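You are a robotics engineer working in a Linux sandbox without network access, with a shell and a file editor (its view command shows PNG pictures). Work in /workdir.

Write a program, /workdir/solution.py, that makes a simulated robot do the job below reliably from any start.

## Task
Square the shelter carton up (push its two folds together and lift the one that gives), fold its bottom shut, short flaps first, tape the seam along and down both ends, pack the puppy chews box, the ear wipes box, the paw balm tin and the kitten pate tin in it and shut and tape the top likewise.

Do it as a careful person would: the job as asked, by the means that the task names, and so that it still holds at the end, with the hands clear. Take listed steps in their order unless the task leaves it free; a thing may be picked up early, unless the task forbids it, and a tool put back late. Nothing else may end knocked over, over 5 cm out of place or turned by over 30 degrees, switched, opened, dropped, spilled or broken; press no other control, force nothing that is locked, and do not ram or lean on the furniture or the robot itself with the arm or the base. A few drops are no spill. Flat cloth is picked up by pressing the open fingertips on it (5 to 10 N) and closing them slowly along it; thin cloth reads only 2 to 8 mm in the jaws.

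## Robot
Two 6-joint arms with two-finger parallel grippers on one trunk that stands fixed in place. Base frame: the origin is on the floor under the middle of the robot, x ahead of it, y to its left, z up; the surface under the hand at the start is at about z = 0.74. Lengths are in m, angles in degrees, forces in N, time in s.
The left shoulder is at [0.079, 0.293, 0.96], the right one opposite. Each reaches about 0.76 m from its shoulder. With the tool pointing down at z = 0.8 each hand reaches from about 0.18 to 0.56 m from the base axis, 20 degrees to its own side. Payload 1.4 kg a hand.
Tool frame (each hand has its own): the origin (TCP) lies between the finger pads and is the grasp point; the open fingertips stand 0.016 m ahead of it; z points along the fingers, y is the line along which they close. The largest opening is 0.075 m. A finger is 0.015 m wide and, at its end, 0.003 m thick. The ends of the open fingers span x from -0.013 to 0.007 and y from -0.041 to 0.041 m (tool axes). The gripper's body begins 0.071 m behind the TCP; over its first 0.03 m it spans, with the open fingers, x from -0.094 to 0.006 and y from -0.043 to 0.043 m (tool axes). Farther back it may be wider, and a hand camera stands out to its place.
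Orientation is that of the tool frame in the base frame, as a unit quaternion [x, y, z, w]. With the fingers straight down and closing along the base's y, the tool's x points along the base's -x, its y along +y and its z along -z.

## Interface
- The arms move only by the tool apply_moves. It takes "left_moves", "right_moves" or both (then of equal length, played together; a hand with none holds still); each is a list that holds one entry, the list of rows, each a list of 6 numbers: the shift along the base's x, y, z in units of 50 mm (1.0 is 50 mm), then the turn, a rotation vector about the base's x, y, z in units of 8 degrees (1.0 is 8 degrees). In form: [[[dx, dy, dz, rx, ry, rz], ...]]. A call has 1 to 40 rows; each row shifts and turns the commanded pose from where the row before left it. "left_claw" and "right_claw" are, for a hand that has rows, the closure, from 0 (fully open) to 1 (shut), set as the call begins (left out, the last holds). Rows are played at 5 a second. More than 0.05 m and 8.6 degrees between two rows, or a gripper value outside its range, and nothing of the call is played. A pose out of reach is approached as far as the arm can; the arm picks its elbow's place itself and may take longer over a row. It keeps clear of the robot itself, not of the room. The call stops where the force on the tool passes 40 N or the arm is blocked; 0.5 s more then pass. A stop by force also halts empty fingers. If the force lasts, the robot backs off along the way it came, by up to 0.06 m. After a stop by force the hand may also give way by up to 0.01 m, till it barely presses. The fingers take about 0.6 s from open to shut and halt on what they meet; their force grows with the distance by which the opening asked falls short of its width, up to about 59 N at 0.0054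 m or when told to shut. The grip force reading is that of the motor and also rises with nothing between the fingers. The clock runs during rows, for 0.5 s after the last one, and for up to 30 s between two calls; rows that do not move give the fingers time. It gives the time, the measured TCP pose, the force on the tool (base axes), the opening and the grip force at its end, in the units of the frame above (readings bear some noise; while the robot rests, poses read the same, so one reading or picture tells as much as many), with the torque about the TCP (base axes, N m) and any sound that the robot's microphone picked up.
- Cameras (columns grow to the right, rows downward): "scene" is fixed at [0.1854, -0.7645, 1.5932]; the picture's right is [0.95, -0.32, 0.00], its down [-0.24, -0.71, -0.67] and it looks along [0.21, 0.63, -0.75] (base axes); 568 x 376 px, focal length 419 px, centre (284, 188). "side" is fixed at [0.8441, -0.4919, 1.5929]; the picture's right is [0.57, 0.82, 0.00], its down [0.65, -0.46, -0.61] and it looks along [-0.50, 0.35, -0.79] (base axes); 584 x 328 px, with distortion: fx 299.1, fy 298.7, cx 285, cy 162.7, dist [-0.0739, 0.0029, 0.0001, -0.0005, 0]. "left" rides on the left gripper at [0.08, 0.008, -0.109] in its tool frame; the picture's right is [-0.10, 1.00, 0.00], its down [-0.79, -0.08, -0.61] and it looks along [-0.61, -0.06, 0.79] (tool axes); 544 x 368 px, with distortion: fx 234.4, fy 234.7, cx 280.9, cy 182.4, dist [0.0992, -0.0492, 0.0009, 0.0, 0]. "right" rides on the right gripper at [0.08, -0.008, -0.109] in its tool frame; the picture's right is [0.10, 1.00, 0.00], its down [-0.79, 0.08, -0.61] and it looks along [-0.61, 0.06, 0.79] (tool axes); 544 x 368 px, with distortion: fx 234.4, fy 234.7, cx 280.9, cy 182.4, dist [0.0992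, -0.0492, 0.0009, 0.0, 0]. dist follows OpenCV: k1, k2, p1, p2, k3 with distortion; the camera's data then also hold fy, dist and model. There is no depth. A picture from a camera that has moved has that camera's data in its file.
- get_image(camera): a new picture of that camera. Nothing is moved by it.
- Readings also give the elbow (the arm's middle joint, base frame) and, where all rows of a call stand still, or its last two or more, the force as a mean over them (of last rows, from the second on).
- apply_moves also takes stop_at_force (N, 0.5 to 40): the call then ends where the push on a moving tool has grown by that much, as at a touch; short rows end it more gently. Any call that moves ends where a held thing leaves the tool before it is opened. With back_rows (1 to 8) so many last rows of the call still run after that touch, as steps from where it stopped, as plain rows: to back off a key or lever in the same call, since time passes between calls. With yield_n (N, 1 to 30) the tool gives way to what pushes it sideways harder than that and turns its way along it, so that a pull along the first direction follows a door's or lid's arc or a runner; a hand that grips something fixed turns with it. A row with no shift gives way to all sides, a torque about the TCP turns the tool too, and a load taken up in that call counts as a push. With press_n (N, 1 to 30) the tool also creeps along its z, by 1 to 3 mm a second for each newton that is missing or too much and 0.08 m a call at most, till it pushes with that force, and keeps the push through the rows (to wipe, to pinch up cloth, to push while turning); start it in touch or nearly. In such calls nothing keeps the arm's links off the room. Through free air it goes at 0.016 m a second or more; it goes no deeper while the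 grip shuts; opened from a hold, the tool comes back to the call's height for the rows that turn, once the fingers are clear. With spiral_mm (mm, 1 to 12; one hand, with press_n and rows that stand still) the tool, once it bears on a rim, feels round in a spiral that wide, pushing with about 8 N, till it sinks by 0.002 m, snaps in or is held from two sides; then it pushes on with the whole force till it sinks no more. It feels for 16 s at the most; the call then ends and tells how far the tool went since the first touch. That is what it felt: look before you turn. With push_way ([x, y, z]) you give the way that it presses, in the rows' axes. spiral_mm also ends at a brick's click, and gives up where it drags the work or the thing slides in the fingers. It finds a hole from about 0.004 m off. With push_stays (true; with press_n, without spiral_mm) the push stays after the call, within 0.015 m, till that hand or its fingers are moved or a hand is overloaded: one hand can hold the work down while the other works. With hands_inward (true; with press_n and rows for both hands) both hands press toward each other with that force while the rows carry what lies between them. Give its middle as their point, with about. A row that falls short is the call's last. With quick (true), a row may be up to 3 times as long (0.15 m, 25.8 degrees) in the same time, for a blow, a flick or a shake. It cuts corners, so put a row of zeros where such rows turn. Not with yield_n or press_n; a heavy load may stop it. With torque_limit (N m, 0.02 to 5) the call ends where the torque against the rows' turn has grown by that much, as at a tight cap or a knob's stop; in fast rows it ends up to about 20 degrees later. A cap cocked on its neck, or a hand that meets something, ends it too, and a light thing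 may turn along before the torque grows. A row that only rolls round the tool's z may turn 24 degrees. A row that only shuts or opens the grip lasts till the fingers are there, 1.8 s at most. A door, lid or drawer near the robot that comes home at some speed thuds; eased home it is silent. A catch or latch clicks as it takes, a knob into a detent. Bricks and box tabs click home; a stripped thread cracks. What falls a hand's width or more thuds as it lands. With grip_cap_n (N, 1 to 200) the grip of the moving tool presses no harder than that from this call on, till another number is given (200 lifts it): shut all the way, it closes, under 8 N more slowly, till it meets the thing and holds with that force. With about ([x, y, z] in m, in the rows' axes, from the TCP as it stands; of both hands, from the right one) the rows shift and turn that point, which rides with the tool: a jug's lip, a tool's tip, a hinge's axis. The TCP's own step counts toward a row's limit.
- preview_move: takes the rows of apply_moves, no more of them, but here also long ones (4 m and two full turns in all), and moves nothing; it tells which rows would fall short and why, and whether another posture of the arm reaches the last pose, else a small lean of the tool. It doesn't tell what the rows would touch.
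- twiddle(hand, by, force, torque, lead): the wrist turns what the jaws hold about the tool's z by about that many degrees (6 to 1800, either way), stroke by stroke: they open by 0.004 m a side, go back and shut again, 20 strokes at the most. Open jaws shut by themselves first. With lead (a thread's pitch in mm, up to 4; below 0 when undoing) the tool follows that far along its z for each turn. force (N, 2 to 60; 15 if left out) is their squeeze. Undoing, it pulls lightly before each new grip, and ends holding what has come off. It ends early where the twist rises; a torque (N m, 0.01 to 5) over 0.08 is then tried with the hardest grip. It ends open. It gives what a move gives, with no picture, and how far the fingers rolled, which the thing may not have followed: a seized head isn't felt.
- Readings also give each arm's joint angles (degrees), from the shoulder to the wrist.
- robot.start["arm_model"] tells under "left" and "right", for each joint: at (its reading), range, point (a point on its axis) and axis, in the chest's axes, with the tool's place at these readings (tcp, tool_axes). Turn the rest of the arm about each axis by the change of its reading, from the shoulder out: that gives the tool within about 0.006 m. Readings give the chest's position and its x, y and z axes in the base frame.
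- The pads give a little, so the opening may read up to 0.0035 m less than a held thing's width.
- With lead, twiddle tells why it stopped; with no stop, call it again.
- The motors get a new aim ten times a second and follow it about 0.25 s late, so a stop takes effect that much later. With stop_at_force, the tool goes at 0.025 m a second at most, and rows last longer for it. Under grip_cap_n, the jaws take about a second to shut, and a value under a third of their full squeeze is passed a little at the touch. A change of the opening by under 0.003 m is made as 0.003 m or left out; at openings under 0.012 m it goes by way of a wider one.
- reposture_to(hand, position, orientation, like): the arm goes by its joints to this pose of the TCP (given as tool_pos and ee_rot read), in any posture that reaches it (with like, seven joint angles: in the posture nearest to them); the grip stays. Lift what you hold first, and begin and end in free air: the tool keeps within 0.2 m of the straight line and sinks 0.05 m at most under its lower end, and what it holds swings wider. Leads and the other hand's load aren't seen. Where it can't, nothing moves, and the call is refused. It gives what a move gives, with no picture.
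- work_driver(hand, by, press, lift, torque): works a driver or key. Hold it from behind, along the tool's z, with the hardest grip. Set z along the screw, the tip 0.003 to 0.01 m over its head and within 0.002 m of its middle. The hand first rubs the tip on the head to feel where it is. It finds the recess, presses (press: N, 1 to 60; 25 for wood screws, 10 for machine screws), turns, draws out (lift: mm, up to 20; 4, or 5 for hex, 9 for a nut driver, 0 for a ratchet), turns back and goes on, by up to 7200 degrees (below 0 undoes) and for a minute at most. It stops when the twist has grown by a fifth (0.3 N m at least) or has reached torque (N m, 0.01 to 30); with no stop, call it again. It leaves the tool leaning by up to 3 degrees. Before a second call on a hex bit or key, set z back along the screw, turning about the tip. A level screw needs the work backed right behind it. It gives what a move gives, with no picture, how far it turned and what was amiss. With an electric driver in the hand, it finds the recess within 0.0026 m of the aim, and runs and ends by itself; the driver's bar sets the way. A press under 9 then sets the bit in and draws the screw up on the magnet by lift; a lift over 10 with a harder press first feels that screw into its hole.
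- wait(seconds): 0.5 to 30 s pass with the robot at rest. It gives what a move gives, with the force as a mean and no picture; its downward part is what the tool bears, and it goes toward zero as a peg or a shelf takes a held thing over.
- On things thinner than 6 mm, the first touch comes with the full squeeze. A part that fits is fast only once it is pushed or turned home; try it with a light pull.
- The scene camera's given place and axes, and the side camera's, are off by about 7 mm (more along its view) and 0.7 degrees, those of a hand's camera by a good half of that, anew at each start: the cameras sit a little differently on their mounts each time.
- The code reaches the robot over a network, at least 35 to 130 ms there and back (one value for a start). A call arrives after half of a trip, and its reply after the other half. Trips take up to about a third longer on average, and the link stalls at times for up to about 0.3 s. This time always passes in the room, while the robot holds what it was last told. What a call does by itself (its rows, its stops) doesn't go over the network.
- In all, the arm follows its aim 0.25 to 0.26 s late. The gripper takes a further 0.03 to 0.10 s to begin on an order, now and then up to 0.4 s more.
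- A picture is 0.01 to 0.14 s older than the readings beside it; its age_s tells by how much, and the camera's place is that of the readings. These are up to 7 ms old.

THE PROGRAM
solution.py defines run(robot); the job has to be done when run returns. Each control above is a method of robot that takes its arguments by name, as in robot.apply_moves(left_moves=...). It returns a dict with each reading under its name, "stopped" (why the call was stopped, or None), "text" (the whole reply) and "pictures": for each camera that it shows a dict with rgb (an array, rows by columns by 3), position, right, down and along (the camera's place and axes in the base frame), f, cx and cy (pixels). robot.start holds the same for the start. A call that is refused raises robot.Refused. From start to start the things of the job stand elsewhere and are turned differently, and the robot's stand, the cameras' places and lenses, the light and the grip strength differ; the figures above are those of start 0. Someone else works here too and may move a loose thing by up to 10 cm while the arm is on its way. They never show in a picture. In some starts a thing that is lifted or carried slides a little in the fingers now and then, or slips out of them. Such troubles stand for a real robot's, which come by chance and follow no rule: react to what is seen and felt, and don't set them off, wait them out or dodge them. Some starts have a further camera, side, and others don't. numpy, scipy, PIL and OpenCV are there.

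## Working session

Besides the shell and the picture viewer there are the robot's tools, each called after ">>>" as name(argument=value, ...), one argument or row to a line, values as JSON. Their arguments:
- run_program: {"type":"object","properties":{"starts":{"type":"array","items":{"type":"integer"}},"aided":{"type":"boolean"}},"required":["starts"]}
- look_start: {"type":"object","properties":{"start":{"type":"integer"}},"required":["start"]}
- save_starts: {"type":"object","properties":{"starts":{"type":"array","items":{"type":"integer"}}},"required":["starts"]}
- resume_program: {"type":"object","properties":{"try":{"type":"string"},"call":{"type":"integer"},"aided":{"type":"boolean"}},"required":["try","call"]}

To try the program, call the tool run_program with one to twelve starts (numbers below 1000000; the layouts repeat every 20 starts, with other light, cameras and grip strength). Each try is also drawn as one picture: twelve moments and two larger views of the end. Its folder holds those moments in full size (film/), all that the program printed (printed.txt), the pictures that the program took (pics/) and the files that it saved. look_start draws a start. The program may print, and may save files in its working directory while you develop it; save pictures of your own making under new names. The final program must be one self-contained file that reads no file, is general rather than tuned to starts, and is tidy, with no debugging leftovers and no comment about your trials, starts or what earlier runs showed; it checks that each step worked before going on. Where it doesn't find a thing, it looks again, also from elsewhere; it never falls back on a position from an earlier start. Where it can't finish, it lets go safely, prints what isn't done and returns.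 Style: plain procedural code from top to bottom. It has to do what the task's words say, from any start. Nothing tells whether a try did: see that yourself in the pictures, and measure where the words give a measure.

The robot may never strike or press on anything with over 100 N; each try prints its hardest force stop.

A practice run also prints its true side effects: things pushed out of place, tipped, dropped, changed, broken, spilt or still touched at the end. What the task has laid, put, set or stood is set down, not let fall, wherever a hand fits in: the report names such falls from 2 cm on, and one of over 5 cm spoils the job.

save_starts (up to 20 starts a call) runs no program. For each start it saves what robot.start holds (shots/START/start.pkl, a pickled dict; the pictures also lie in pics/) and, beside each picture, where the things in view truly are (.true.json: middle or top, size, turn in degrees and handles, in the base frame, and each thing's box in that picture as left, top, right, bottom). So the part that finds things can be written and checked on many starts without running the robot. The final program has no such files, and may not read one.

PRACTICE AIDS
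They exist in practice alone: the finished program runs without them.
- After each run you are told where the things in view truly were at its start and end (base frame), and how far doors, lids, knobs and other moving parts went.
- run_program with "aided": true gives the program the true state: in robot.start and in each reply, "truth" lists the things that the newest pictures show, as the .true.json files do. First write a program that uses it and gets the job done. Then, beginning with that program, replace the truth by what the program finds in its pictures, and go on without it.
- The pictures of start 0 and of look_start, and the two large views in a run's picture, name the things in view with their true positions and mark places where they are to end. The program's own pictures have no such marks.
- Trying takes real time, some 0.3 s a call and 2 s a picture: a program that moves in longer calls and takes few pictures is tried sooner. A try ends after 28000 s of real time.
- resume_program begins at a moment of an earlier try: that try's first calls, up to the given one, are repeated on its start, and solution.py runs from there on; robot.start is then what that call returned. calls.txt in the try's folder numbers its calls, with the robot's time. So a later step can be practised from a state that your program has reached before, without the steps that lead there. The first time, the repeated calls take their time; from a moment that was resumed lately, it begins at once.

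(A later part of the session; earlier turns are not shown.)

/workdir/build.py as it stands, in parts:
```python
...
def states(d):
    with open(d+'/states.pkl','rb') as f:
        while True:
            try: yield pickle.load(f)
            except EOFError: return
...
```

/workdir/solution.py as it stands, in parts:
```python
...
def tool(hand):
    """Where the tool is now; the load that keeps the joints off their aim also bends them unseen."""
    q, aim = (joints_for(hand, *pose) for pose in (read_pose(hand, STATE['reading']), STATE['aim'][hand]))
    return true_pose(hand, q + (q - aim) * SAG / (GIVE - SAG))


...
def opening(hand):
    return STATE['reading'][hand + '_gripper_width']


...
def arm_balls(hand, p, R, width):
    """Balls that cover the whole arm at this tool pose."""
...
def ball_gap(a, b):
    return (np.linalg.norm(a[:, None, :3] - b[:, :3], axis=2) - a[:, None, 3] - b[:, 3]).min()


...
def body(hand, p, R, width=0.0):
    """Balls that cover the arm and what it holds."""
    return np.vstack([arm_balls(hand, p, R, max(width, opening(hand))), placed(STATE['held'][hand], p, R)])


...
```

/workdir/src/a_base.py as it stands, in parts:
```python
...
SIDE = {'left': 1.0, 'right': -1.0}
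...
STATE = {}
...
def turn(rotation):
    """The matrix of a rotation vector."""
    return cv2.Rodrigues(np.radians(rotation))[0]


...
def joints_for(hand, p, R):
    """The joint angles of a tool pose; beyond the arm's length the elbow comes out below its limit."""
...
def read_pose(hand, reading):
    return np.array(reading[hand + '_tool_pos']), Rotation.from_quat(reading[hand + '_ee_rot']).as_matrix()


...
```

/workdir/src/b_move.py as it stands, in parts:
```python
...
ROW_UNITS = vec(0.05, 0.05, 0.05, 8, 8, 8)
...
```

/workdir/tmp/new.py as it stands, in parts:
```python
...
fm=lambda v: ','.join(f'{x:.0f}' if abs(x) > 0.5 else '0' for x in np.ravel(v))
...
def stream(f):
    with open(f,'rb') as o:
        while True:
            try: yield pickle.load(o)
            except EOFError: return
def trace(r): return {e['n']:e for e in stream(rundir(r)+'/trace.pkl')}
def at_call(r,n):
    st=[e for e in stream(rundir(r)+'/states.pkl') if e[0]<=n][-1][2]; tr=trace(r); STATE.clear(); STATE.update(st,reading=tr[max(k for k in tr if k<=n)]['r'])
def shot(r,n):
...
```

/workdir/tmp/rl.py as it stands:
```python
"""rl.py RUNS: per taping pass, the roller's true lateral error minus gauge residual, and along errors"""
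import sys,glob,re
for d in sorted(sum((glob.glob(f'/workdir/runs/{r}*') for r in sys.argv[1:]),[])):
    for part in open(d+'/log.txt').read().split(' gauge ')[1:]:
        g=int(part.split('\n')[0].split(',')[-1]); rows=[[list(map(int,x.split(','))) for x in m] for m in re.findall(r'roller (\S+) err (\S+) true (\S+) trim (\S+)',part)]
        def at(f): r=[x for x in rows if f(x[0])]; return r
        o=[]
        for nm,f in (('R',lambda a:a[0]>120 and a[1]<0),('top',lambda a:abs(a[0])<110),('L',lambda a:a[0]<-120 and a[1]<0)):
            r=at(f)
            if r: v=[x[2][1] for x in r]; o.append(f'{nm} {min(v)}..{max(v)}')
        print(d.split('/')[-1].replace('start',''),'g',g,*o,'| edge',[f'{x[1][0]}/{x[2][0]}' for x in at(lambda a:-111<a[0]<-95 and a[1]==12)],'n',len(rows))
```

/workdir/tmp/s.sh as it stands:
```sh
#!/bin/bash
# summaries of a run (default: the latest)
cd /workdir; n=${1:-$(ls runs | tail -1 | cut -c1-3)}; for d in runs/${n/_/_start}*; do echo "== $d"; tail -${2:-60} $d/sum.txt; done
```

>>> run_program(
  starts=[34,35,37,41,31,16,18,19],
  aided=true,
)

```text
start 34: the program ran to its end; ended at 997 s after 469 calls; force stops 0; side effects: none; picture: runs/075_start34/film.png
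truly, at the start (base frame, m): shelter carton middle [0.397, -0.105, 0.742], turned -80.0 degrees; puppy chews box middle [0.446, 0.09, 0.757], turned 119.0 degrees; shelter carton inside top [0.354, -0.113, 0.818], turned -80.0 degrees; ear wipes box middle [0.577, 0.186, 0.753], turned -6.0 degrees; paw balm tin middle [0.317, 0.159, 0.755], turned 174.0 degrees; kitten pate tin middle [0.437, 0.245, 0.757], turned 30.0 degrees; shelter carton left bottom flap middle [0.308, -0.085, 0.748], turned to 0.0 degrees (shut 90.0, open 0.0); shelter carton front bottom flap middle [0.31, -0.12, 0.742], turned to 0.0 degrees (shut 90.0, open 0.0); shelter carton left wall middle [0.391, -0.07, 0.748], turned to 2.0 degrees (shut 90.0, open 0.0); treat tube middle [0.326, 0.371, 0.781], turned -80.0 degrees; shelter carton back bottom flap middle [0.336, -0.268, 0.751], turned to 0.0 degrees (shut 90.0, open 0.0); keeper cap middle [0.332, 0.513, 0.749], turned -90.0 degrees; shelter carton back wall middle [0.423, -0.253, 0.751], turned to 178.0 degrees (shut 90.0, open 0.0); shelter carton left top flap middle [0.475, -0.056, 0.748], turned to 0.0 degrees (shut 90.0, open 0.0); shelter carton front top flap middle [0.485, -0.09, 0.742], turned to 0.0 degrees (shut 90.0, open 0.0); shelter carton right bottom flap middle [0.346, -0.302, 0.744], turned to -0.0 degrees (shut 90.0, open 0.0)
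truly, at the end (base frame, m): shelter carton middle [0.473, -0.14, 0.792], turned -52.0 degrees; puppy chews box middle [0.415, -0.116, 0.764], turned 35.0 degrees; shelter carton inside top [0.413, -0.186, 0.748], turned -52.0 degrees; ear wipes box middle [0.466, -0.184, 0.76], turned -136.0 degrees; paw balm tin middle [0.368, -0.172, 0.762], turned 165.0 degrees; kitten pate tin middle [0.417, -0.219, 0.763], turned 109.0 degrees; red tape gun middle [0.533, -0.435, 0.769], turned 21.0 degrees; shelter carton left top flap middle [0.368, -0.128, 0.839], turned to 90.9 degrees (shut 90.0, open 0.0); shelter carton left wall middle [0.345, -0.098, 0.792], turned to 89.5 degrees (shut 90.0, open 0.0); shelter carton right wall middle [0.481, -0.276, 0.792], turned to 89.5 degrees (shut 90.0, open 0.0); shelter carton back top flap middle [0.383, -0.211, 0.843], turned to 90.4 degrees (shut 90.0, open 0.0); shelter carton front top flap middle [0.443, -0.163, 0.843], turned to 90.4 degrees (shut 90.0, open 0.0); shelter carton right top flap middle [0.458, -0.246, 0.838], turned to 91.1 degrees (shut 90.0, open 0.0); shelter carton left bottom flap middle [0.368, -0.128, 0.745], turned to 89.7 degrees (shut 90.0, open 0.0); shelter carton back wall middle [0.352, -0.234, 0.792], turned to 90.5 degrees (shut 90.0, open 0.0); shelter carton back bottom flap middle [0.383, -0.211, 0.742], turned to 90.0 degrees (shut 90.0, open 0.0)
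truly, parts that move: shelter carton left bottom flap turns from 90 (shut) to 0 (open) degrees: 0 at the start, 0 to 155.1 on the way, 89.7 at the end; shelter carton front bottom flap turns from 90 (shut) to 0 (open) degrees: 0 at the start, -0.3 to 90.4 on the way, 90 at the end; shelter carton left wall turns from 90 (shut) to 0 (open) degrees: 2 at the start, 2 to 135 on the way, 89.5 at the end; shelter carton back bottom flap turns from 90 (shut) to 0 (open) degrees: 0 at the start, -0.5 to 90.4 on the way, 90 at the end; shelter carton back wall turns from 90 (shut) to 0 (open) degrees: 178 at the start, 45 to 178 on the way, 90.5 at the end; shelter carton left top flap turns from 90 (shut) to 0 (open) degrees: 0 at the start, -3.5 to 138.7 on the way, 90.9 at the end; shelter carton front top flap turns from 90 (shut) to 0 (open) degrees: 0 at the start, -3 to 90.4 on the way, 90.4 at the end; shelter carton right bottom flap turns from 90 (shut) to 0 (open) degrees: -0 at the start, -0 to 155.4 on the way, 89.8 at the end

start 35: the program ran to its end; ended at 1033 s after 491 calls; force stops 1, the hardest at 55 N; side effects: none; picture: runs/075_start35/film.png
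truly, at the start (base frame, m): shelter carton middle [0.409, -0.147, 0.742], turned -88.0 degrees; puppy chews box middle [0.287, 0.169, 0.757], turned -158.0 degrees; shelter carton inside top [0.365, -0.148, 0.818], turned -88.0 degrees; ear wipes box middle [0.516, 0.163, 0.753], turned -35.0 degrees; paw balm tin middle [0.499, 0.043, 0.755], turned 37.0 degrees; kitten pate tin middle [0.392, 0.021, 0.757], turned 95.0 degrees; treat tube middle [0.302, 0.325, 0.781], turned -88.0 degrees; keeper cap middle [0.327, 0.465, 0.749], turned -98.0 degrees; shelter carton left bottom flap middle [0.323, -0.115, 0.748], turned to 0.0 degrees (shut 90.0, open 0.0); shelter carton front bottom flap middle [0.321, -0.15, 0.742], turned to 0.0 degrees (shut 90.0, open 0.0); shelter carton left wall middle [0.408, -0.112, 0.748], turned to 2.0 degrees (shut 90.0, open 0.0); treat tube middle [0.412, 0.319, 0.781], turned -85.0 degrees; shelter carton back bottom flap middle [0.326, -0.3, 0.751], turned to 0.0 degrees (shut 90.0, open 0.0); shelter carton back wall middle [0.415, -0.297, 0.751], turned to 178.0 degrees (shut 90.0, open 0.0); shelter carton left top flap middle [0.493, -0.109, 0.748], turned to 0.0 degrees (shut 90.0, open 0.0); shelter carton front top flap middle [0.498, -0.144, 0.742], turned to 0.0 degrees (shut 90.0, open 0.0)
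truly, at the end (base frame, m): shelter carton middle [0.473, -0.136, 0.792], turned -53.0 degrees; puppy chews box middle [0.412, -0.121, 0.764], turned -149.0 degrees; ear wipes box middle [0.471, -0.196, 0.76], turned 39.0 degrees; paw balm tin middle [0.362, -0.169, 0.762], turned 135.0 degrees; kitten pate tin middle [0.41, -0.221, 0.763], turned -170.0 degrees; red tape gun middle [0.398, -0.491, 0.769], turned 17.0 degrees; shelter carton left top flap middle [0.368, -0.123, 0.839], turned to 90.0 degrees (shut 90.0, open 0.0); shelter carton left wall middle [0.345, -0.093, 0.792], turned to 89.3 degrees (shut 90.0, open 0.0); shelter carton back top flap middle [0.381, -0.206, 0.843], turned to 90.3 degrees (shut 90.0, open 0.0); shelter carton front top flap middle [0.443, -0.159, 0.843], turned to 90.2 degrees (shut 90.0, open 0.0); shelter carton left bottom flap middle [0.368, -0.123, 0.745], turned to 89.7 degrees (shut 90.0, open 0.0); shelter carton back wall middle [0.351, -0.229, 0.792], turned to 90.7 degrees (shut 90.0, open 0.0); shelter carton right top flap middle [0.456, -0.242, 0.839], turned to 90.0 degrees (shut 90.0, open 0.0); shelter carton right wall middle [0.479, -0.272, 0.792], turned to 89.3 degrees (shut 90.0, open 0.0); shelter carton back bottom flap middle [0.381, -0.206, 0.742], turned to 90.0 degrees (shut 90.0, open 0.0); leaflet middle [0.674, -0.451, 0.873], turned -91.0 degrees
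truly, parts that move: shelter carton left bottom flap turns from 90 (shut) to 0 (open) degrees: 0 at the start, 0 to 154.9 on the way, 89.7 at the end; shelter carton front bottom flap turns from 90 (shut) to 0 (open) degrees: 0 at the start, -1.5 to 90.3 on the way, 90.2 at the end; shelter carton left wall turns from 90 (shut) to 0 (open) degrees: 2 at the start, 2 to 135 on the way, 89.3 at the end; shelter carton back bottom flap turns from 90 (shut) to 0 (open) degrees: 0 at the start, -1.5 to 90.3 on the way, 90 at the end; shelter carton back wall turns from 90 (shut) to 0 (open) degrees: 178 at the start, 45 to 178 on the way, 90.7 at the end; shelter carton left top flap turns from 90 (shut) to 0 (open) degrees: 0 at the start, -0.9 to 138.6 on the way, 90 at the end; shelter carton front top flap turns from 90 (shut) to 0 (open) degrees: 0 at the start, -0.1 to 90.3 on the way, 90.2 at the end; shelter carton back top flap turns from 90 (shut) to 0 (open) degrees: 0 at the start, -0.3 to 90.3 on the way, 90.3 at the end

start 37: the program ran to its end; ended at 258 s after 134 calls; force stops 0; side effects: none; picture: runs/075_start37/film.png
truly, at the start (base frame, m): shelter carton middle [0.472, -0.051, 0.742], turned -85.0 degrees; puppy chews box middle [0.444, 0.123, 0.757], turned -167.0 degrees; shelter carton inside top [0.428, -0.055, 0.818], turned -85.0 degrees; ear wipes box middle [0.48, 0.302, 0.753], turned -33.0 degrees; paw balm tin middle [0.608, 0.119, 0.755], turned -97.0 degrees; kitten pate tin middle [0.347, 0.239, 0.757], turned -154.0 degrees; treat tube middle [0.337, 0.409, 0.781], turned -82.0 degrees; shelter carton front bottom flap middle [0.384, -0.059, 0.742], turned to 0.0 degrees (shut 90.0, open 0.0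); shelter carton left bottom flap middle [0.384, -0.023, 0.748], turned to 0.0 degrees (shut 90.0, open 0.0); treat tube middle [0.447, 0.414, 0.781], turned -79.0 degrees; shelter carton back bottom flap middle [0.396, -0.208, 0.751], turned to 0.0 degrees (shut 90.0, open 0.0); shelter carton right bottom flap middle [0.403, -0.243, 0.744], turned to -0.0 degrees (shut 90.0, open 0.0); shelter carton left wall middle [0.469, -0.016, 0.748], turned to 2.0 degrees (shut 90.0, open 0.0); treat tube middle [0.559, 0.403, 0.781], turned -93.0 degrees; shelter carton back wall middle [0.485, -0.2, 0.751], turned to 178.0 degrees (shut 90.0, open 0.0); shelter carton left top flap middle [0.554, -0.009, 0.748], turned to 0.0 degrees (shut 90.0, open 0.0)
truly, at the end (base frame, m): shelter carton middle [0.328, -0.171, 0.866], turned -87.0 degrees; puppy chews box middle [0.444, 0.123, 0.757], turned -167.0 degrees; shelter carton inside top [0.405, -0.166, 0.911], turned -87.0 degrees; ear wipes box middle [0.48, 0.302, 0.753], turned -33.0 degrees; paw balm tin middle [0.608, 0.119, 0.755], turned -97.0 degrees; kitten pate tin middle [0.347, 0.239, 0.757], turned -154.0 degrees; shelter carton front bottom flap middle [0.327, -0.171, 0.955], turned to -1.5 degrees (shut 90.0, open 0.0); shelter carton left bottom flap middle [0.399, -0.096, 0.911], turned to 93.5 degrees (shut 90.0, open 0.0); shelter carton right bottom flap middle [0.411, -0.243, 0.911], turned to 93.8 degrees (shut 90.0, open 0.0); shelter carton back bottom flap middle [0.483, -0.168, 0.955], turned to -1.4 degrees (shut 90.0, open 0.0); shelter carton left wall middle [0.399, -0.058, 0.866], turned to 87.4 degrees (shut 90.0, open 0.0); shelter carton right wall middle [0.411, -0.281, 0.866],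 turned to 87.4 degrees (shut 90.0, open 0.0); shelter carton back wall middle [0.482, -0.168, 0.866], turned to 92.6 degrees (shut 90.0, open 0.0); shelter carton front top flap middle [0.329, -0.171, 0.778], turned to 1.6 degrees (shut 90.0, open 0.0); shelter carton left top flap middle [0.399, -0.058, 0.782], turned to 0.0 degrees (shut 90.0, open 0.0); shelter carton right top flap middle [0.411, -0.281, 0.782], turned to -0.0 degrees (shut 90.0, open 0.0)
truly, parts that move: shelter carton front bottom flap turns from 90 (shut) to 0 (open) degrees: 0 at the start, -1.5 to 0.2 on the way, -1.5 at the end; shelter carton left bottom flap turns from 90 (shut) to 0 (open) degrees: 0 at the start, 0 to 155.8 on the way, 93.5 at the end; shelter carton back bottom flap turns from 90 (shut) to 0 (open) degrees: 0 at the start, -1.5 to 0 on the way, -1.4 at the end; shelter carton right bottom flap turns from 90 (shut) to 0 (open) degrees: -0 at the start, -0 to 153.9 on the way, 93.8 at the end; shelter carton left wall turns from 90 (shut) to 0 (open) degrees: 2 at the start, 2 to 135 on the way, 87.4 at the end; shelter carton back wall turns from 90 (shut) to 0 (open) degrees: 178 at the start, 45 to 178 on the way, 92.6 at the end; shelter carton left top flap turns from 90 (shut) to 0 (open) degrees: 0 at the start, 0 to 0 on the way, 0 at the end; shelter carton front top flap turns from 90 (shut) to 0 (open) degrees: 0 at the start, 0 to 2.5 on the way, 1.6 at the end

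start 41: the program ran to its end; ended at 525 s after 234 calls; force stops 0; side effects: none; picture: runs/075_start41/film.png
truly, at the start (base frame, m): shelter carton middle [0.35, -0.124, 0.742], turned -125.0 degrees; puppy chews box middle [0.606, -0.095, 0.757], turned 137.0 degrees; shelter carton inside top [0.313, -0.099, 0.818], turned -125.0 degrees; ear wipes box middle [0.547, 0.02, 0.753], turned -105.0 degrees; paw balm tin middle [0.468, 0.097, 0.755], turned 69.0 degrees; kitten pate tin middle [0.505, -0.274, 0.757], turned 88.0 degrees; shelter carton back wall middle [0.264, -0.247, 0.751], turned to 178.0 degrees (shut 90.0, open 0.0); shelter carton back top flap middle [0.337, -0.298, 0.751], turned to 0.0 degrees (shut 90.0, open 0.0); shelter carton back bottom flap middle [0.191, -0.196, 0.751], turned to 0.0 degrees (shut 90.0, open 0.0); shelter carton front top flap middle [0.423, -0.175, 0.742], turned to 0.0 degrees (shut 90.0, open 0.0); shelter carton left wall middle [0.37, -0.095, 0.748], turned to 2.0 degrees (shut 90.0, open 0.0); shelter carton left top flap middle [0.44, -0.144, 0.748], turned to 0.0 degrees (shut 90.0, open 0.0); shelter carton front bottom flap middle [0.277, -0.073, 0.742], turned to 0.0 degrees (shut 90.0, open 0.0); shelter carton left bottom flap middle [0.3, -0.047, 0.748], turned to 0.0 degrees (shut 90.0, open 0.0); red tape gun middle [0.135, -0.513, 0.769], turned -19.0 degrees; wiring chart middle [0.607, -0.393, 0.873], turned 50.0 degrees
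truly, at the end (base frame, m): shelter carton middle [0.308, -0.208, 0.866], turned -51.0 degrees; puppy chews box middle [0.606, -0.095, 0.757], turned 137.0 degrees; shelter carton inside top [0.367, -0.159, 0.911], turned -51.0 degrees; ear wipes box middle [0.626, 0.018, 0.753], turned -105.0 degrees; paw balm tin middle [0.468, 0.097, 0.755], turned 69.0 degrees; kitten pate tin middle [0.323, -0.457, 0.757], turned 85.0 degrees; shelter carton right bottom flap middle [0.414, -0.217, 0.913], turned to 91.0 degrees (shut 90.0, open 0.0); shelter carton right wall middle [0.438, -0.247, 0.866], turned to 89.5 degrees (shut 90.0, open 0.0); shelter carton front bottom flap middle [0.337, -0.184, 0.917], turned to 90.4 degrees (shut 90.0, open 0.0); shelter carton back bottom flap middle [0.398, -0.136, 0.917], turned to 90.4 degrees (shut 90.0, open 0.0); shelter carton left bottom flap middle [0.321, -0.103, 0.913], turned to 90.8 degrees (shut 90.0, open 0.0); shelter carton back wall middle [0.428, -0.112, 0.866], turned to 90.5 degrees (shut 90.0, open 0.0); shelter carton right top flap middle [0.438, -0.247, 0.782], turned to -0.0 degrees (shut 90.0, open 0.0); shelter carton left wall middle [0.297, -0.073, 0.866], turned to 89.5 degrees (shut 90.0, open 0.0); shelter carton front top flap middle [0.308, -0.208, 0.778], turned to 0.6 degrees (shut 90.0, open 0.0); shelter carton back top flap middle [0.428, -0.112, 0.778], turned to -0.3 degrees (shut 90.0, open 0.0)
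truly, parts that move: shelter carton back wall turns from 90 (shut) to 0 (open) degrees: 178 at the start, 45 to 178 on the way, 90.5 at the end; shelter carton back top flap turns from 90 (shut) to 0 (open) degrees: 0 at the start, -0.7 to 1.4 on the way, -0.3 at the end; shelter carton back bottom flap turns from 90 (shut) to 0 (open) degrees: 0 at the start, 0 to 90.4 on the way, 90.4 at the end; shelter carton front top flap turns from 90 (shut) to 0 (open) degrees: 0 at the start, 0 to 2.4 on the way, 0.6 at the end; shelter carton left wall turns from 90 (shut) to 0 (open) degrees: 2 at the start, 2 to 135 on the way, 89.5 at the end; shelter carton left top flap turns from 90 (shut) to 0 (open) degrees: 0 at the start, 0 to 0 on the way, 0 at the end; shelter carton front bottom flap turns from 90 (shut) to 0 (open) degrees: 0 at the start, 0 to 90.4 on the way, 90.4 at the end; shelter carton left bottom flap turns from 90 (shut) to 0 (open) degrees: 0 at the start, 0 to 155.7 on the way, 90.8 at the end

start 31: the program ran to its end; ended at 1063 s after 476 calls; force stops 0; side effects: none; picture: runs/075_start31/film.png
truly, at the start (base frame, m): shelter carton middle [0.423, -0.143, 0.742], turned -91.0 degrees; puppy chews box middle [0.387, 0.04, 0.757], turned -52.0 degrees; shelter carton inside top [0.379, -0.142, 0.818], turned -91.0 degrees; ear wipes box middle [0.555, 0.145, 0.753], turned 108.0 degrees; paw balm tin middle [0.421, 0.172, 0.755], turned 9.0 degrees; kitten pate tin middle [0.517, 0.038, 0.757], turned -133.0 degrees; shelter carton left bottom flap middle [0.339, -0.106, 0.748], turned to 0.0 degrees (shut 90.0, open 0.0); shelter carton front bottom flap middle [0.334, -0.141, 0.742], turned to 0.0 degrees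 (shut 90.0, open 0.0); shelter carton left wall middle [0.424, -0.108, 0.748], turned to 2.0 degrees (shut 90.0, open 0.0); shelter carton back bottom flap middle [0.331, -0.291, 0.751], turned to 0.0 degrees (shut 90.0, open 0.0); shelter carton back wall middle [0.42, -0.293, 0.751], turned to 178.0 degrees (shut 90.0, open 0.0); shelter carton right bottom flap middle [0.335, -0.326, 0.744], turned to -0.0 degrees (shut 90.0, open 0.0); shelter carton left top flap middle [0.509, -0.109, 0.748], turned to 0.0 degrees (shut 90.0, open 0.0); shelter carton front top flap middle [0.512, -0.145, 0.742], turned to 0.0 degrees (shut 90.0, open 0.0); treat tube middle [0.376, 0.361, 0.781], turned -89.0 degrees; shelter carton right wall middle [0.419, -0.328, 0.744], turned to 2.0 degrees (shut 90.0, open 0.0)
truly, at the end (base frame, m): shelter carton middle [0.475, -0.142, 0.792], turned -53.0 degrees; puppy chews box middle [0.419, -0.12, 0.764], turned -146.0 degrees; shelter carton inside top [0.414, -0.188, 0.748], turned -53.0 degrees; ear wipes box middle [0.471, -0.191, 0.76], turned 33.0 degrees; paw balm tin middle [0.37, -0.171, 0.762], turned -154.0 degrees; kitten pate tin middle [0.414, -0.221, 0.763], turned 122.0 degrees; red tape gun middle [0.446, -0.489, 0.769], turned 11.0 degrees; shelter carton left top flap middle [0.369, -0.129, 0.839], turned to 90.0 degrees (shut 90.0, open 0.0); shelter carton left wall middle [0.346, -0.099, 0.792], turned to 89.6 degrees (shut 90.0, open 0.0); shelter carton back top flap middle [0.383, -0.212, 0.843], turned to 90.3 degrees (shut 90.0, open 0.0); shelter carton front top flap middle [0.444, -0.165, 0.843], turned to 90.3 degrees (shut 90.0, open 0.0); shelter carton left bottom flap middle [0.369, -0.129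, 0.745], turned to 89.7 degrees (shut 90.0, open 0.0); shelter carton back wall middle [0.353, -0.235, 0.792], turned to 90.4 degrees (shut 90.0, open 0.0); shelter carton right wall middle [0.481, -0.277, 0.792], turned to 89.6 degrees (shut 90.0, open 0.0); shelter carton right top flap middle [0.458, -0.247, 0.839], turned to 90.1 degrees (shut 90.0, open 0.0); shelter carton back bottom flap middle [0.383, -0.212, 0.742], turned to 90.0 degrees (shut 90.0, open 0.0)
truly, parts that move: shelter carton left bottom flap turns from 90 (shut) to 0 (open) degrees: 0 at the start, 0 to 154.6 on the way, 89.7 at the end; shelter carton front bottom flap turns from 90 (shut) to 0 (open) degrees: 0 at the start, 0 to 90.4 on the way, 90 at the end; shelter carton left wall turns from 90 (shut) to 0 (open) degrees: 2 at the start, 2 to 135 on the way, 89.6 at the end; shelter carton back bottom flap turns from 90 (shut) to 0 (open) degrees: 0 at the start, 0 to 90.4 on the way, 90 at the end; shelter carton back wall turns from 90 (shut) to 0 (open) degrees: 178 at the start, 45 to 178 on the way, 90.4 at the end; shelter carton right bottom flap turns from 90 (shut) to 0 (open) degrees: -0 at the start, -0 to 154 on the way, 89.8 at the end; shelter carton left top flap turns from 90 (shut) to 0 (open) degrees: 0 at the start, 0 to 138.7 on the way, 90 at the end; shelter carton front top flap turns from 90 (shut) to 0 (open) degrees: 0 at the start, -0.5 to 90.3 on the way, 90.3 at the end

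start 16: the program ran to its end; ended at 1044 s after 464 calls; force stops 0; side effects: none; picture: runs/075_start16/film.png
truly, at the start (base frame, m): shelter carton middle [0.421, -0.128, 0.742], turned -71.0 degrees; puppy chews box middle [0.363, 0.118, 0.757], turned -179.0 degrees; shelter carton inside top [0.379, -0.142, 0.818], turned -71.0 degrees; ear wipes box middle [0.416, 0.223, 0.753], turned -166.0 degrees; paw balm tin middle [0.503, 0.268, 0.755], turned -110.0 degrees; kitten pate tin middle [0.55, 0.102, 0.757], turned 112.0 degrees; shelter carton left bottom flap middle [0.329, -0.123, 0.748], turned to 0.0 degrees (shut 90.0, open 0.0); shelter carton front bottom flap middle [0.337, -0.157, 0.742], turned to 0.0 degrees (shut 90.0, open 0.0); shelter carton left wall middle [0.409, -0.095, 0.748], turned to 2.0 degrees (shut 90.0, open 0.0); shelter carton back bottom flap middle [0.387, -0.299, 0.751], turned to 0.0 degrees (shut 90.0, open 0.0); shelter carton left top flap middle [0.49, -0.066, 0.748], turned to 0.0 degrees (shut 90.0, open 0.0); shelter carton front top flap middle [0.505, -0.098, 0.742], turned to 0.0 degrees (shut 90.0, open 0.0); shelter carton back wall middle [0.471, -0.269, 0.751], turned to 178.0 degrees (shut 90.0, open 0.0); treat tube middle [0.337, 0.371, 0.781], turned -82.0 degrees; shelter carton right bottom flap middle [0.402, -0.33, 0.744], turned to -0.0 degrees (shut 90.0, open 0.0); treat tube middle [0.447, 0.376, 0.781], turned -79.0 degrees
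truly, at the end (base frame, m): shelter carton middle [0.475, -0.134, 0.792], turned -52.0 degrees; puppy chews box middle [0.416, -0.112, 0.764], turned 35.0 degrees; shelter carton inside top [0.415, -0.181, 0.748], turned -52.0 degrees; ear wipes box middle [0.469, -0.179, 0.76], turned -136.0 degrees; paw balm tin middle [0.37, -0.166, 0.762], turned 61.0 degrees; kitten pate tin middle [0.419, -0.212, 0.763], turned 29.0 degrees; red tape gun middle [0.52, -0.467, 0.769], turned 10.0 degrees; shelter carton left top flap middle [0.37, -0.124, 0.839], turned to 90.0 degrees (shut 90.0, open 0.0); shelter carton left wall middle [0.346, -0.094, 0.792], turned to 89.5 degrees (shut 90.0, open 0.0); shelter carton back top flap middle [0.385, -0.206, 0.843], turned to 90.3 degrees (shut 90.0, open 0.0); shelter carton front top flap middle [0.445, -0.157, 0.843], turned to 90.3 degrees (shut 90.0, open 0.0); shelter carton right wall middle [0.484, -0.27, 0.792], turned to 89.5 degrees (shut 90.0, open 0.0); shelter carton left bottom flap middle [0.37, -0.124, 0.745], turned to 89.7 degrees (shut 90.0, open 0.0); shelter carton back wall middle [0.355, -0.229, 0.792], turned to 90.5 degrees (shut 90.0, open 0.0); shelter carton right top flap middle [0.46, -0.24, 0.839], turned to 90.3 degrees (shut 90.0, open 0.0); shelter carton back bottom flap middle [0.385, -0.206, 0.742], turned to 90.0 degrees (shut 90.0, open 0.0)
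truly, parts that move: shelter carton left bottom flap turns from 90 (shut) to 0 (open) degrees: 0 at the start, 0 to 155.8 on the way, 89.7 at the end; shelter carton front bottom flap turns from 90 (shut) to 0 (open) degrees: 0 at the start, -0.5 to 90.4 on the way, 90.2 at the end; shelter carton left wall turns from 90 (shut) to 0 (open) degrees: 2 at the start, 2 to 135 on the way, 89.5 at the end; shelter carton back bottom flap turns from 90 (shut) to 0 (open) degrees: 0 at the start, -0.8 to 90.3 on the way, 90 at the end; shelter carton left top flap turns from 90 (shut) to 0 (open) degrees: 0 at the start, -4 to 138.6 on the way, 90 at the end; shelter carton front top flap turns from 90 (shut) to 0 (open) degrees: 0 at the start, -0.2 to 90.4 on the way, 90.3 at the end; shelter carton back wall turns from 90 (shut) to 0 (open) degrees: 178 at the start, 45 to 178 on the way, 90.5 at the end; shelter carton right bottom flap turns from 90 (shut) to 0 (open) degrees: -0 at the start, -0 to 154.2 on the way, 89.7 at the end

start 18: the program ran to its end; ended at 963 s after 452 calls; force stops 0; side effects: none; picture: runs/075_start18/film.png
truly, at the start (base frame, m): puppy chews box middle [0.49, 0.182, 0.757], turned 55.0 degrees; shelter carton inside top [0.436, -0.147, 0.818], turned -126.0 degrees; ear wipes box middle [0.34, 0.042, 0.753], turned 151.0 degrees; paw balm tin middle [0.506, 0.022, 0.755], turned 160.0 degrees; kitten pate tin middle [0.339, 0.143, 0.757], turned -67.0 degrees; keeper cap middle [0.378, 0.457, 0.749], turned -97.0 degrees; shelter carton back bottom flap middle [0.311, -0.241, 0.751], turned to 0.0 degrees (shut 90.0, open 0.0); shelter carton front bottom flap middle [0.4, -0.12, 0.742], turned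 to 0.0 degrees (shut 90.0, open 0.0); shelter carton left bottom flap middle [0.424, -0.095, 0.748], turned to 0.0 degrees (shut 90.0, open 0.0); shelter carton back wall middle [0.383, -0.294, 0.751], turned to 178.0 degrees (shut 90.0, open 0.0); shelter carton right bottom flap middle [0.294, -0.272, 0.744], turned to -0.0 degrees (shut 90.0, open 0.0); treat tube middle [0.355, 0.317, 0.781], turned -87.0 degrees; shelter carton left wall middle [0.493, -0.145, 0.748], turned to 2.0 degrees (shut 90.0, open 0.0); shelter carton right wall middle [0.362, -0.322, 0.744], turned to 2.0 degrees (shut 90.0, open 0.0); spinner base middle [0.516, 0.562, 0.756], turned -90.0 degrees; treat tube middle [0.465, 0.312, 0.781], turned -84.0 degrees
truly, at the end (base frame, m): shelter carton middle [0.473, -0.142, 0.792], turned -54.0 degrees; ear wipes box middle [0.467, -0.187, 0.76], turned 40.0 degrees; kitten pate tin middle [0.415, -0.216, 0.763], turned 129.0 degrees; red tape gun middle [0.464, -0.554, 0.769], turned 2.0 degrees; shelter carton left top flap middle [0.368, -0.128, 0.839], turned to 90.0 degrees (shut 90.0, open 0.0); shelter carton left wall middle [0.345, -0.098, 0.792], turned to 89.3 degrees (shut 90.0, open 0.0); shelter carton back top flap middle [0.38, -0.211, 0.843], turned to 90.3 degrees (shut 90.0, open 0.0); shelter carton front top flap middle [0.442, -0.165, 0.843], turned to 90.3 degrees (shut 90.0, open 0.0); shelter carton left bottom flap middle [0.368, -0.128, 0.745], turned to 89.7 degrees (shut 90.0, open 0.0); shelter carton back wall middle [0.349, -0.234, 0.792], turned to 90.7 degrees (shut 90.0, open 0.0); shelter carton back bottom flap middle [0.38, -0.211, 0.742], turned to 90.0 degrees (shut 90.0, open 0.0); shelter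 carton right wall middle [0.477, -0.278, 0.792], turned to 89.3 degrees (shut 90.0, open 0.0); leaflet middle [0.736, -0.455, 0.873], turned -90.0 degrees; treat tube middle [0.355, 0.317, 0.781], turned -87.0 degrees
truly, parts that move: shelter carton back bottom flap turns from 90 (shut) to 0 (open) degrees: 0 at the start, -0.6 to 90.3 on the way, 90 at the end; shelter carton front bottom flap turns from 90 (shut) to 0 (open) degrees: 0 at the start, -0.5 to 90.3 on the way, 90.2 at the end; shelter carton left bottom flap turns from 90 (shut) to 0 (open) degrees: 0 at the start, 0 to 154.8 on the way, 89.7 at the end; shelter carton back wall turns from 90 (shut) to 0 (open) degrees: 178 at the start, 45 to 178 on the way, 90.7 at the end; shelter carton right bottom flap turns from 90 (shut) to 0 (open) degrees: -0 at the start, -0 to 154.7 on the way, 89.8 at the end; shelter carton left wall turns from 90 (shut) to 0 (open) degrees: 2 at the start, 2 to 135 on the way, 89.3 at the end; shelter carton right wall turns from 90 (shut) to 0 (open) degrees: 2 at the start, 2 to 135 on the way, 89.3 at the end; shelter carton right top flap turns from 90 (shut) to 0 (open) degrees: -0 at the start, -1.5 to 146 on the way, 90 at the end

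start 19: the program ran to its end; ended at 1039 s after 462 calls; force stops 0; side effects: none; picture: runs/075_start19/film.png
truly, at the start (base frame, m): shelter carton middle [0.331, -0.218, 0.742], turned -82.0 degrees; puppy chews box middle [0.287, 0.02, 0.757], turned -150.0 degrees; shelter carton inside top [0.287, -0.224, 0.818], turned -82.0 degrees; ear wipes box middle [0.409, 0.184, 0.753], turned 84.0 degrees; paw balm tin middle [0.391, 0.096, 0.755], turned -149.0 degrees; kitten pate tin middle [0.466, -0.004, 0.757], turned 49.0 degrees; keeper cap middle [0.276, 0.43, 0.749], turned -96.0 degrees; treat tube middle [0.256, 0.29, 0.781], turned -86.0 degrees; treat tube middle [0.366, 0.287, 0.781], turned -83.0 degrees; spinner base middle [0.41, 0.538, 0.756], turned -89.0 degrees; shelter carton left wall middle [0.326, -0.183, 0.748], turned to 2.0 degrees (shut 90.0, open 0.0); shelter carton left bottom flap middle [0.242, -0.195, 0.748], turned to 0.0 degrees (shut 90.0, open 0.0); shelter carton front bottom flap middle [0.243, -0.23, 0.742], turned to 0.0 degrees (shut 90.0, open 0.0); treat tube middle [0.477, 0.27, 0.781], turned -97.0 degrees; shelter carton left top flap middle [0.41, -0.172, 0.748], turned to 0.0 degrees (shut 90.0, open 0.0); shelter carton front top flap middle [0.419, -0.206, 0.742], turned to 0.0 degrees (shut 90.0, open 0.0)
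truly, at the end (base frame, m): shelter carton middle [0.454, -0.141, 0.792], turned -53.0 degrees; puppy chews box middle [0.394, -0.127, 0.764], turned -147.0 degrees; shelter carton inside top [0.393, -0.187, 0.748], turned -53.0 degrees; ear wipes box middle [0.45, -0.196, 0.76], turned -145.0 degrees; paw balm tin middle [0.343, -0.175, 0.762], turned -59.0 degrees; kitten pate tin middle [0.389, -0.219, 0.763], turned -124.0 degrees; red tape gun middle [0.374, -0.534, 0.769], turned -3.0 degrees; shelter carton left top flap middle [0.349, -0.129, 0.839], turned to 90.0 degrees (shut 90.0, open 0.0); shelter carton left wall middle [0.326, -0.099, 0.792], turned to 89.3 degrees (shut 90.0, open 0.0); shelter carton back top flap middle [0.363, -0.212, 0.843], turned to 90.3 degrees (shut 90.0, open 0.0); shelter carton front top flap middle [0.424, -0.164, 0.843], turned to 90.3 degrees (shut 90.0, open 0.0); shelter carton left bottom flap middle [0.349, -0.129, 0.745], turned to 89.7 degrees (shut 90.0, open 0.0); shelter carton back wall middle [0.332, -0.235, 0.792], turned to 90.7 degrees (shut 90.0, open 0.0); shelter carton right top flap middle [0.437, -0.247, 0.839], turned to 90.0 degrees (shut 90.0, open 0.0); shelter carton back bottom flap middle [0.363, -0.212, 0.742], turned to 90.0 degrees (shut 90.0, open 0.0); shelter carton front bottom flap middle [0.424, -0.164, 0.742], turned to 90.0 degrees (shut 90.0, open 0.0)
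truly, parts that move: shelter carton left wall turns from 90 (shut) to 0 (open) degrees: 2 at the start, 2 to 135 on the way, 89.3 at the end; shelter carton left bottom flap turns from 90 (shut) to 0 (open) degrees: 0 at the start, 0 to 155.1 on the way, 89.7 at the end; shelter carton front bottom flap turns from 90 (shut) to 0 (open) degrees: 0 at the start, 0 to 90.4 on the way, 90 at the end; shelter carton left top flap turns from 90 (shut) to 0 (open) degrees: 0 at the start, -2.5 to 138.6 on the way, 90 at the end; shelter carton front top flap turns from 90 (shut) to 0 (open) degrees: 0 at the start, 0 to 90.4 on the way, 90.3 at the end; shelter carton right bottom flap turns from 90 (shut) to 0 (open) degrees: -0 at the start, -0 to 155.3 on the way, 89.7 at the end; shelter carton back bottom flap turns from 90 (shut) to 0 (open) degrees: 0 at the start, 0 to 90.3 on the way, 90 at the end; shelter carton right wall turns from 90 (shut) to 0 (open) degrees: 2 at the start, 2 to 135 on the way, 89.3 at the end
```

```bash
cd /workdir; tmp/s.sh 075 | cut -c1-220 | sed 's/\[[0-9]*@[0-9]*\]\(\[\)/\1/g; s/\[[0-9]*@[0-9]*\]\(\[\)/\1/g'| grep -v calibrated; python3 tmp/rl.py 075; grep -c . tmp/m0; grep -E "FAIL|Error|!" tmp/m0 | cut -c1-220
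```

```text
== runs/075_start16
[4@53][8@135][9@155]   157 spot gun 0.77 err -3,-10 a-0
   168 gauge 1,-3,-1,-5,-9 -> 2,0,-4,-5,-7
[13@280][15@328]   *338 shift_good pate slid -10,7,-1
[19@396]   398 spot gun 0.75 err -3,-10 a0
   409 gauge 1,-1,-1,-4,-8 -> 1,2,-4,-5,-6
[20@454]END @464 t1044
== runs/075_start18
[4@63][8@144][9@164]   177 gauge -2,0,6,4,1 -> 1,4,5,5,5
[12@266]   279 DISPLACED 0.85
   290 spot chews 0.49 err -1,7 a0
[13@298]   300 spot pate 0.82 err 1,12 a0
   300 spot balm 0.91 err 4,9 a0
   303 spot wipes 0.73 err 2,10 a-0
[15@326]   333 spot pate 0.84 err -2,12 a0
   *337 travel pate slid -10,-3,-5
[19@385]   398 gauge -4,-1,5,3,0 -> 1,4,3,3,2
[20@442]END @452 t963
== runs/075_start19
[4@73][8@157][9@177]   190 gauge 0,2,1,-1,-3 -> -3,6,3,2,1
[13@295][17@361][19@393]   406 gauge 0,2,1,-2,-7 -> -3,5,2,1,0
[20@452]END @462 t1038
== runs/075_start31
[3@53]   56 spot chews 0.53 err 3,9 a0
   66 pick pate left 320,10,0 False
   *67 travel pate moved 66,-40,0
[6@127]   137 look 0.60 err -2,3,0 y-0 s-0 f-1,1,-7,-2 TRUE C 408,-171,866 y-1 p-90 r-0 s87 b0,0,93,93 t2,0,0,0
[9@169]   182 gauge 0,3,4,3,1 -> 0,5,3,3,2
[12@270]   276 spot chews 0.58 err -4,6 a1
[15@342]   346 spot pate 0.81 err -3,9 a0
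[19@408]   421 gauge 1,4,3,2,1 -> 1,4,2,1,1
[20@466]END @476 t1063
== runs/075_start34
[4@63][6@122]   132 look 0.55 err 0,3,0 y-0 s1 f1,3,-5,-8 TRUE C 408,-171,866 y1 p-90 r-0 s87 b0,0,92,93 t1,0,0,0
[9@164]   177 gauge -4,2,4,1,-3 -> 0,6,6,5,3
[13@292][17@367][19@399]   412 gauge -1,2,5,3,1 -> 2,7,6,4,2
[20@459]END @469 t997
== runs/075_start35
[0@0]   !25 travel right hand out of reach, approached as far as the arm can: row 4 (row 
[1@45]   !46 travel right hand out of reach, approached as far as the arm can: row 7 (row 
   !47 travel right hand out of reach, approached as far as the arm can: row 1 (row 
   !51 take_gun stopped: stopped in row 3 (right hand): the force on the tool passed i
[5@129][9@193]   206 gauge -1,-2,3,1,-1 -> 0,0,2,1,-1
[13@321][15@360]   362 spot pate 0.60 err -2,2 a0
   364 spot kitten pate tin FAILED
[19@421]   434 gauge 3,-2,5,5,5 -> 0,2,1,0,0
[20@481]END @491 t1033
== runs/075_start37
[4@53][7@131]   !132 travel left hand out of reach, approached as far as the arm can: row 8 (row 8
FAIL @134 NoPosture('the right hand cannot reach its next pose') move:305<travel:387<approach:1426<push_long_flaps:1763<fold_long_flaps:1783<attempt:2035
== runs/075_start41
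[3@53]   60 pick wipes left 74,-20,0 False
   67 spot pate 0.58 err -2,-3 a0
[7@142][9@174]   187 gauge -3,-1,5,4,3 -> -1,4,4,3,2
   *221 travel tape slid 13,-4,11
[10@234]FAIL @234 Failed('the carton could not be turned') tip_over:1691<attempt:2035
075_16 g -7 R -4..-3 top -11..-3 L -5..-1 | edge ['1/3'] n 19
075_16 g -6 R -4..0 top -9..1 L -6..0 | edge ['2/7'] n 20
075_18 g 5 R -4..-3 top -6..-1 L -2..2 | edge ['2/2'] n 20
075_18 g 2 R -6..-1 top -7..-3 L -6..-2 | edge ['0/3'] n 19
075_19 g 1 R -4..-1 top -7..-1 L -4..0 | edge ['0/-2'] n 22
075_19 g 0 R -9..-5 top -11..-3 L -3..-1 | edge ['3/4'] n 21
075_31 g 2 R -6..-4 top -11..-2 L -4..0 | edge ['3/4'] n 19
075_31 g 1 R -6..-3 top -7..-1 L 0..3 | edge ['3/7'] n 20
075_34 g 3 R -3..1 top -11..-1 L -7..-2 | edge ['3/6'] n 22
075_34 g 2 R -4..-2 top -14..-1 L -5..-2 | edge ['2/10'] n 22
075_35 g -1 R -10..-3 top -12..-2 L -11..5 | edge ['3/2'] n 22
075_35 g 0 R -7..-3 top -10..-2 L -6..-3 | edge ['3/7'] n 22
075_41 g 2 R -5..-2 top -10..-3 L -7..0 | edge ['-2/1'] n 20
20
105 x41 S0,-15,38 c T0 C38+0 T7 T0 c w D! b! D! b! D! b! D! b! D! b! D! b! D! b! D! b! D! b! D! b! D! b! D! b! D! b! D! b! FAIL 14 pack the paw balm tin: the paw balm tin could not be packed @pack:198<pack:18
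118 x41 S0,-15,38 b T0 C38+0 [tip the carton 0.5] T7+2:0.8 T0 c! w c w C38+0
```

```bash
cd /workdir && cat > tmp/oor.py <<'E'
exec(open('/workdir/tmp/new.py').read())
for a in sys.argv[1:]:
    r,n=a.split(':'); n=int(n); tr=trace(r); t=tr[n]; at_call(r,n-1)
    print(a,[f'{v}'[:230] for k,v in t['r'].items() if 'reach' in k or (k=='stopped' and v)])
    for h in SIDE:
      if h+'_moves' in t['k']:
        p,R=STATE['aim'][h]; qs=[joints_for(h,p,R)]
        for row in np.array(t['k'][h+'_moves'][0])*ROW_UNITS: p,R=p+row[:3],turn(row[3:])@R; qs.append(joints_for(h,p,R))
        import re; m=[int(re.findall(r'row (\d+)',v)[0]) for k,v in t['r'].items() if 'reach' in k]; m=m[0] if m else 1
        print('  ',len(qs)-1,'rows',' | '.join(fm(qs[i]) for i in sorted({0,max(m-1,0),m,min(m+1,len(qs)-1),len(qs)-1})),'READ',fm(t['r'][h+'_joint angles']))
E
python3 tmp/oor.py 075_35:25 075_35:46 075_35:47 075_37:132 073_14:27; sed -n '/^4[4-9] \|^5[0-3] \|spot gun/p' runs/075_start35/log.txt | head -12 | cut -c1-100
```

```text
075_35:25 ["row 4 (row 4: the arm would meet the robot's body; short by 0.02 m and 6.0 degrees)"]
   5 rows -21,10,124,44,51,-40 | -19,-22,139,46,58,-14 | -19,-33,144,47,61,-5 | -18,-44,149,48,63,4 READ -19,-24,0,140,46,58,-12
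075_35:46 ['row 7 (row 7: joint 4 at its end (1 is at the shoulder); short by 0.018 m and 7.0 degrees)']
   12 rows -55,0,85,70,90,0 | -34,15,80,74,98,-17 | -30,17,79,75,99,-20 | -27,20,79,75,100,-23 | -13,30,75,78,105,-35 READ -32,32,0,57,88,96,-26
075_35:47 ['row 1 (row 1: joint 4 at its end (1 is at the shoulder); short by 0.012 m and 3.0 degrees)']
   6 rows -13,30,75,78,105,-35 | -16,31,71,79,104,-34 | -20,31,66,80,102,-32 | -31,41,37,88,95,-23 READ -34,32,0,55,88,95,-25
075_37:132 ['row 8 (row 8: the arm would meet the other arm; short by 0.014 m and 3.0 degrees)']
   8 rows 32,27,64,68,57,75 | 56,22,74,43,88,67 | 60,23,77,39,96,68 READ 58,21,0,76,40,92,68
073_14:27 ["row 8 (row 8: the arm would meet the robot's body; short by 0.006 m and 2.0 degrees)"]
   8 rows -13,33,96,61,51,-18 | -1,-35,143,44,70,17 | 1,-45,150,41,72,21 READ 0,-41,0,147,42,71,20
## spot gun 0.81 err -1,-2 a-0
44 travel |l 354,39,957 F-1,2,0 w75 | C 412,-222,747 y2 p0 r0 s2 b0,0,0,0 t0,0,0,0
46 travel |r 354,-542,994 F-1,1,0 w75 | C 412,-222,746 y2 p0 r0 s2 b0,0,0,0 t0,0,0,0
47 travel |r 356,-551,999 F-1,1,0
48 travel |r 325,-442,929 F1,-1,0 w75 | C 412,-222,746 y2 p-0 r0 s2 b0,0,0,0 t0,0,0,0
## spot gun 0.88 err -1,-4 a-0
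50 travel |r 298,-512,819 F1,0,0 w64
51 take_gun |r 295,-514,784 F0,0,6
52 take_gun |r 295,-514,784 F0,1,3 w75
53 take_gun |r 364,-523,837 F0,0,-1
## spot gun 0.78 err 0,-3 a1
## spot gun 0.74 err 0,-4 a1
```

```bash
cd /workdir && cat > tmp/t1.py <<'E'
exec(open('/workdir/tmp/new.py').read())
import re
for d in sorted(glob.glob('/workdir/runs/07[135]*')+glob.glob('/workdir/runs/067*')):
    r=d.split('/')[-1].replace('start',''); tr=trace(r); S={e[0]:e[2]['aim'] for e in stream(d+'/states.pkl')}; c=0
    for n,t in tr.items():
        for k,v in t['r'].items():
            if 'reach' in k and c<2:
                c+=1; h=k.split()[0]; nx=[m for m in tr if m>=n and h+'_moves' in tr[m]['k'] and m in S][:4]
                print(r,n,len(t['k'][h+'_moves'][0]),re.sub('the arm would meet |degrees|from|short by ','',v)[:70],'|',[fm(1000*(read_pose(h,tr[m]['r'])[0]-S[m][h][0])) for m in nx])
E
python3 tmp/t1.py; python3 - <<'E'
exec(open('/workdir/tmp/new.py').read())
print([ (k,v) for k,v in trace('075_35')[25]['r'].items() if not k.startswith(('left_','right_','truth','chest'))])
E
```

```text
073_14 27 8 row 8 (row 8: the robot's body; 0.006 m and 2.0 ) | ['5,0,5', '5,-1,3', '4,-1,4', '4,-2,3']
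075_35 25 5 row 4 (row 4: the robot's body; 0.02 m and 6.0 ) | ['36,-14,-2', '36,-13,-2', '36,-14,-1', '35,-14,-2']
075_35 46 12 row 7 (row 7: joint 4 at its end (1 is at the shoulder); 0.018 m and 7 | ['-33,-87,52', '-61,14,-14', '-60,13,-13', '-60,12,-15']
075_37 132 8 row 8 (row 8: the other arm; 0.014 m and 3.0 ) | ['12,10,16', '7,11,13', '12,10,16']
[('stopped', None), ('clock', 46.2), ('right hand out of reach, approached as far as the arm can', "row 4 (row 4: the arm would meet the robot's body; short by 0.02 m and 6.0 degrees)"), ("right joints allow a turn about the tool's z of", [140.0, -110.0])]
```

```bash
cd /workdir && sed -n 387p solution.py; tail -7 runs/075_start37/log.txt | cut -c1-150; cat > tmp/t1.py <<'E'
exec(open('/workdir/tmp/new.py').read())
for n in (131,132,133,134):
    at_call('075_37',n); print(n,[fm(joints_for(h,*STATE['aim'][h])) for h in SIDE],round(1000*ball_gap(*(body(h,*tool(h)) for h in SIDE))),round(1000*ball_gap(*(arm_balls(h,*read_pose(h,STATE['reading']),opening(h)) for h in SIDE))))
E
python3 tmp/t1.py
```

```text
        through = move({hand: route(hand, goal, 0 if claw is None else 0.075 * (1 - claw))}, step=0.045, swing=8.4, claw=claw)
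## look 0.60 err 0,0,0 y-0 s-0 f1,2,-6,-6 TRUE C 405,-170,866 y3 p-90 r0 s87 b-2,-1,94,94 t2,0,0,0
## 7 fold the long bottom flaps @131 t252
132 travel |l 315,-166,1033 F1,-1,1 w0
##    !132 travel left hand out of reach, approached as far as the arm can: row 8 (row 8
133 travel |l 340,-155,1065 F-1,3,-1
134 travel |l 315,-166,1033 F1,-1,1 w0
## FAIL @134 NoPosture('the right hand cannot reach its next pose') move:305<travel:387<approach:1426<push_long_flaps:1763<fold_long_flaps:1783<attemp
131 ['32,27,64,68,57,75', '45,-20,106,71,113,-65'] 73 76
132 ['60,23,77,39,96,68', '45,-20,106,71,113,-65'] -11 -4
133 ['55,25,66,46,90,66', '45,-20,106,71,113,-65'] 0 3
134 ['60,23,77,39,96,68', '45,-20,106,71,113,-65'] -9 -3
```

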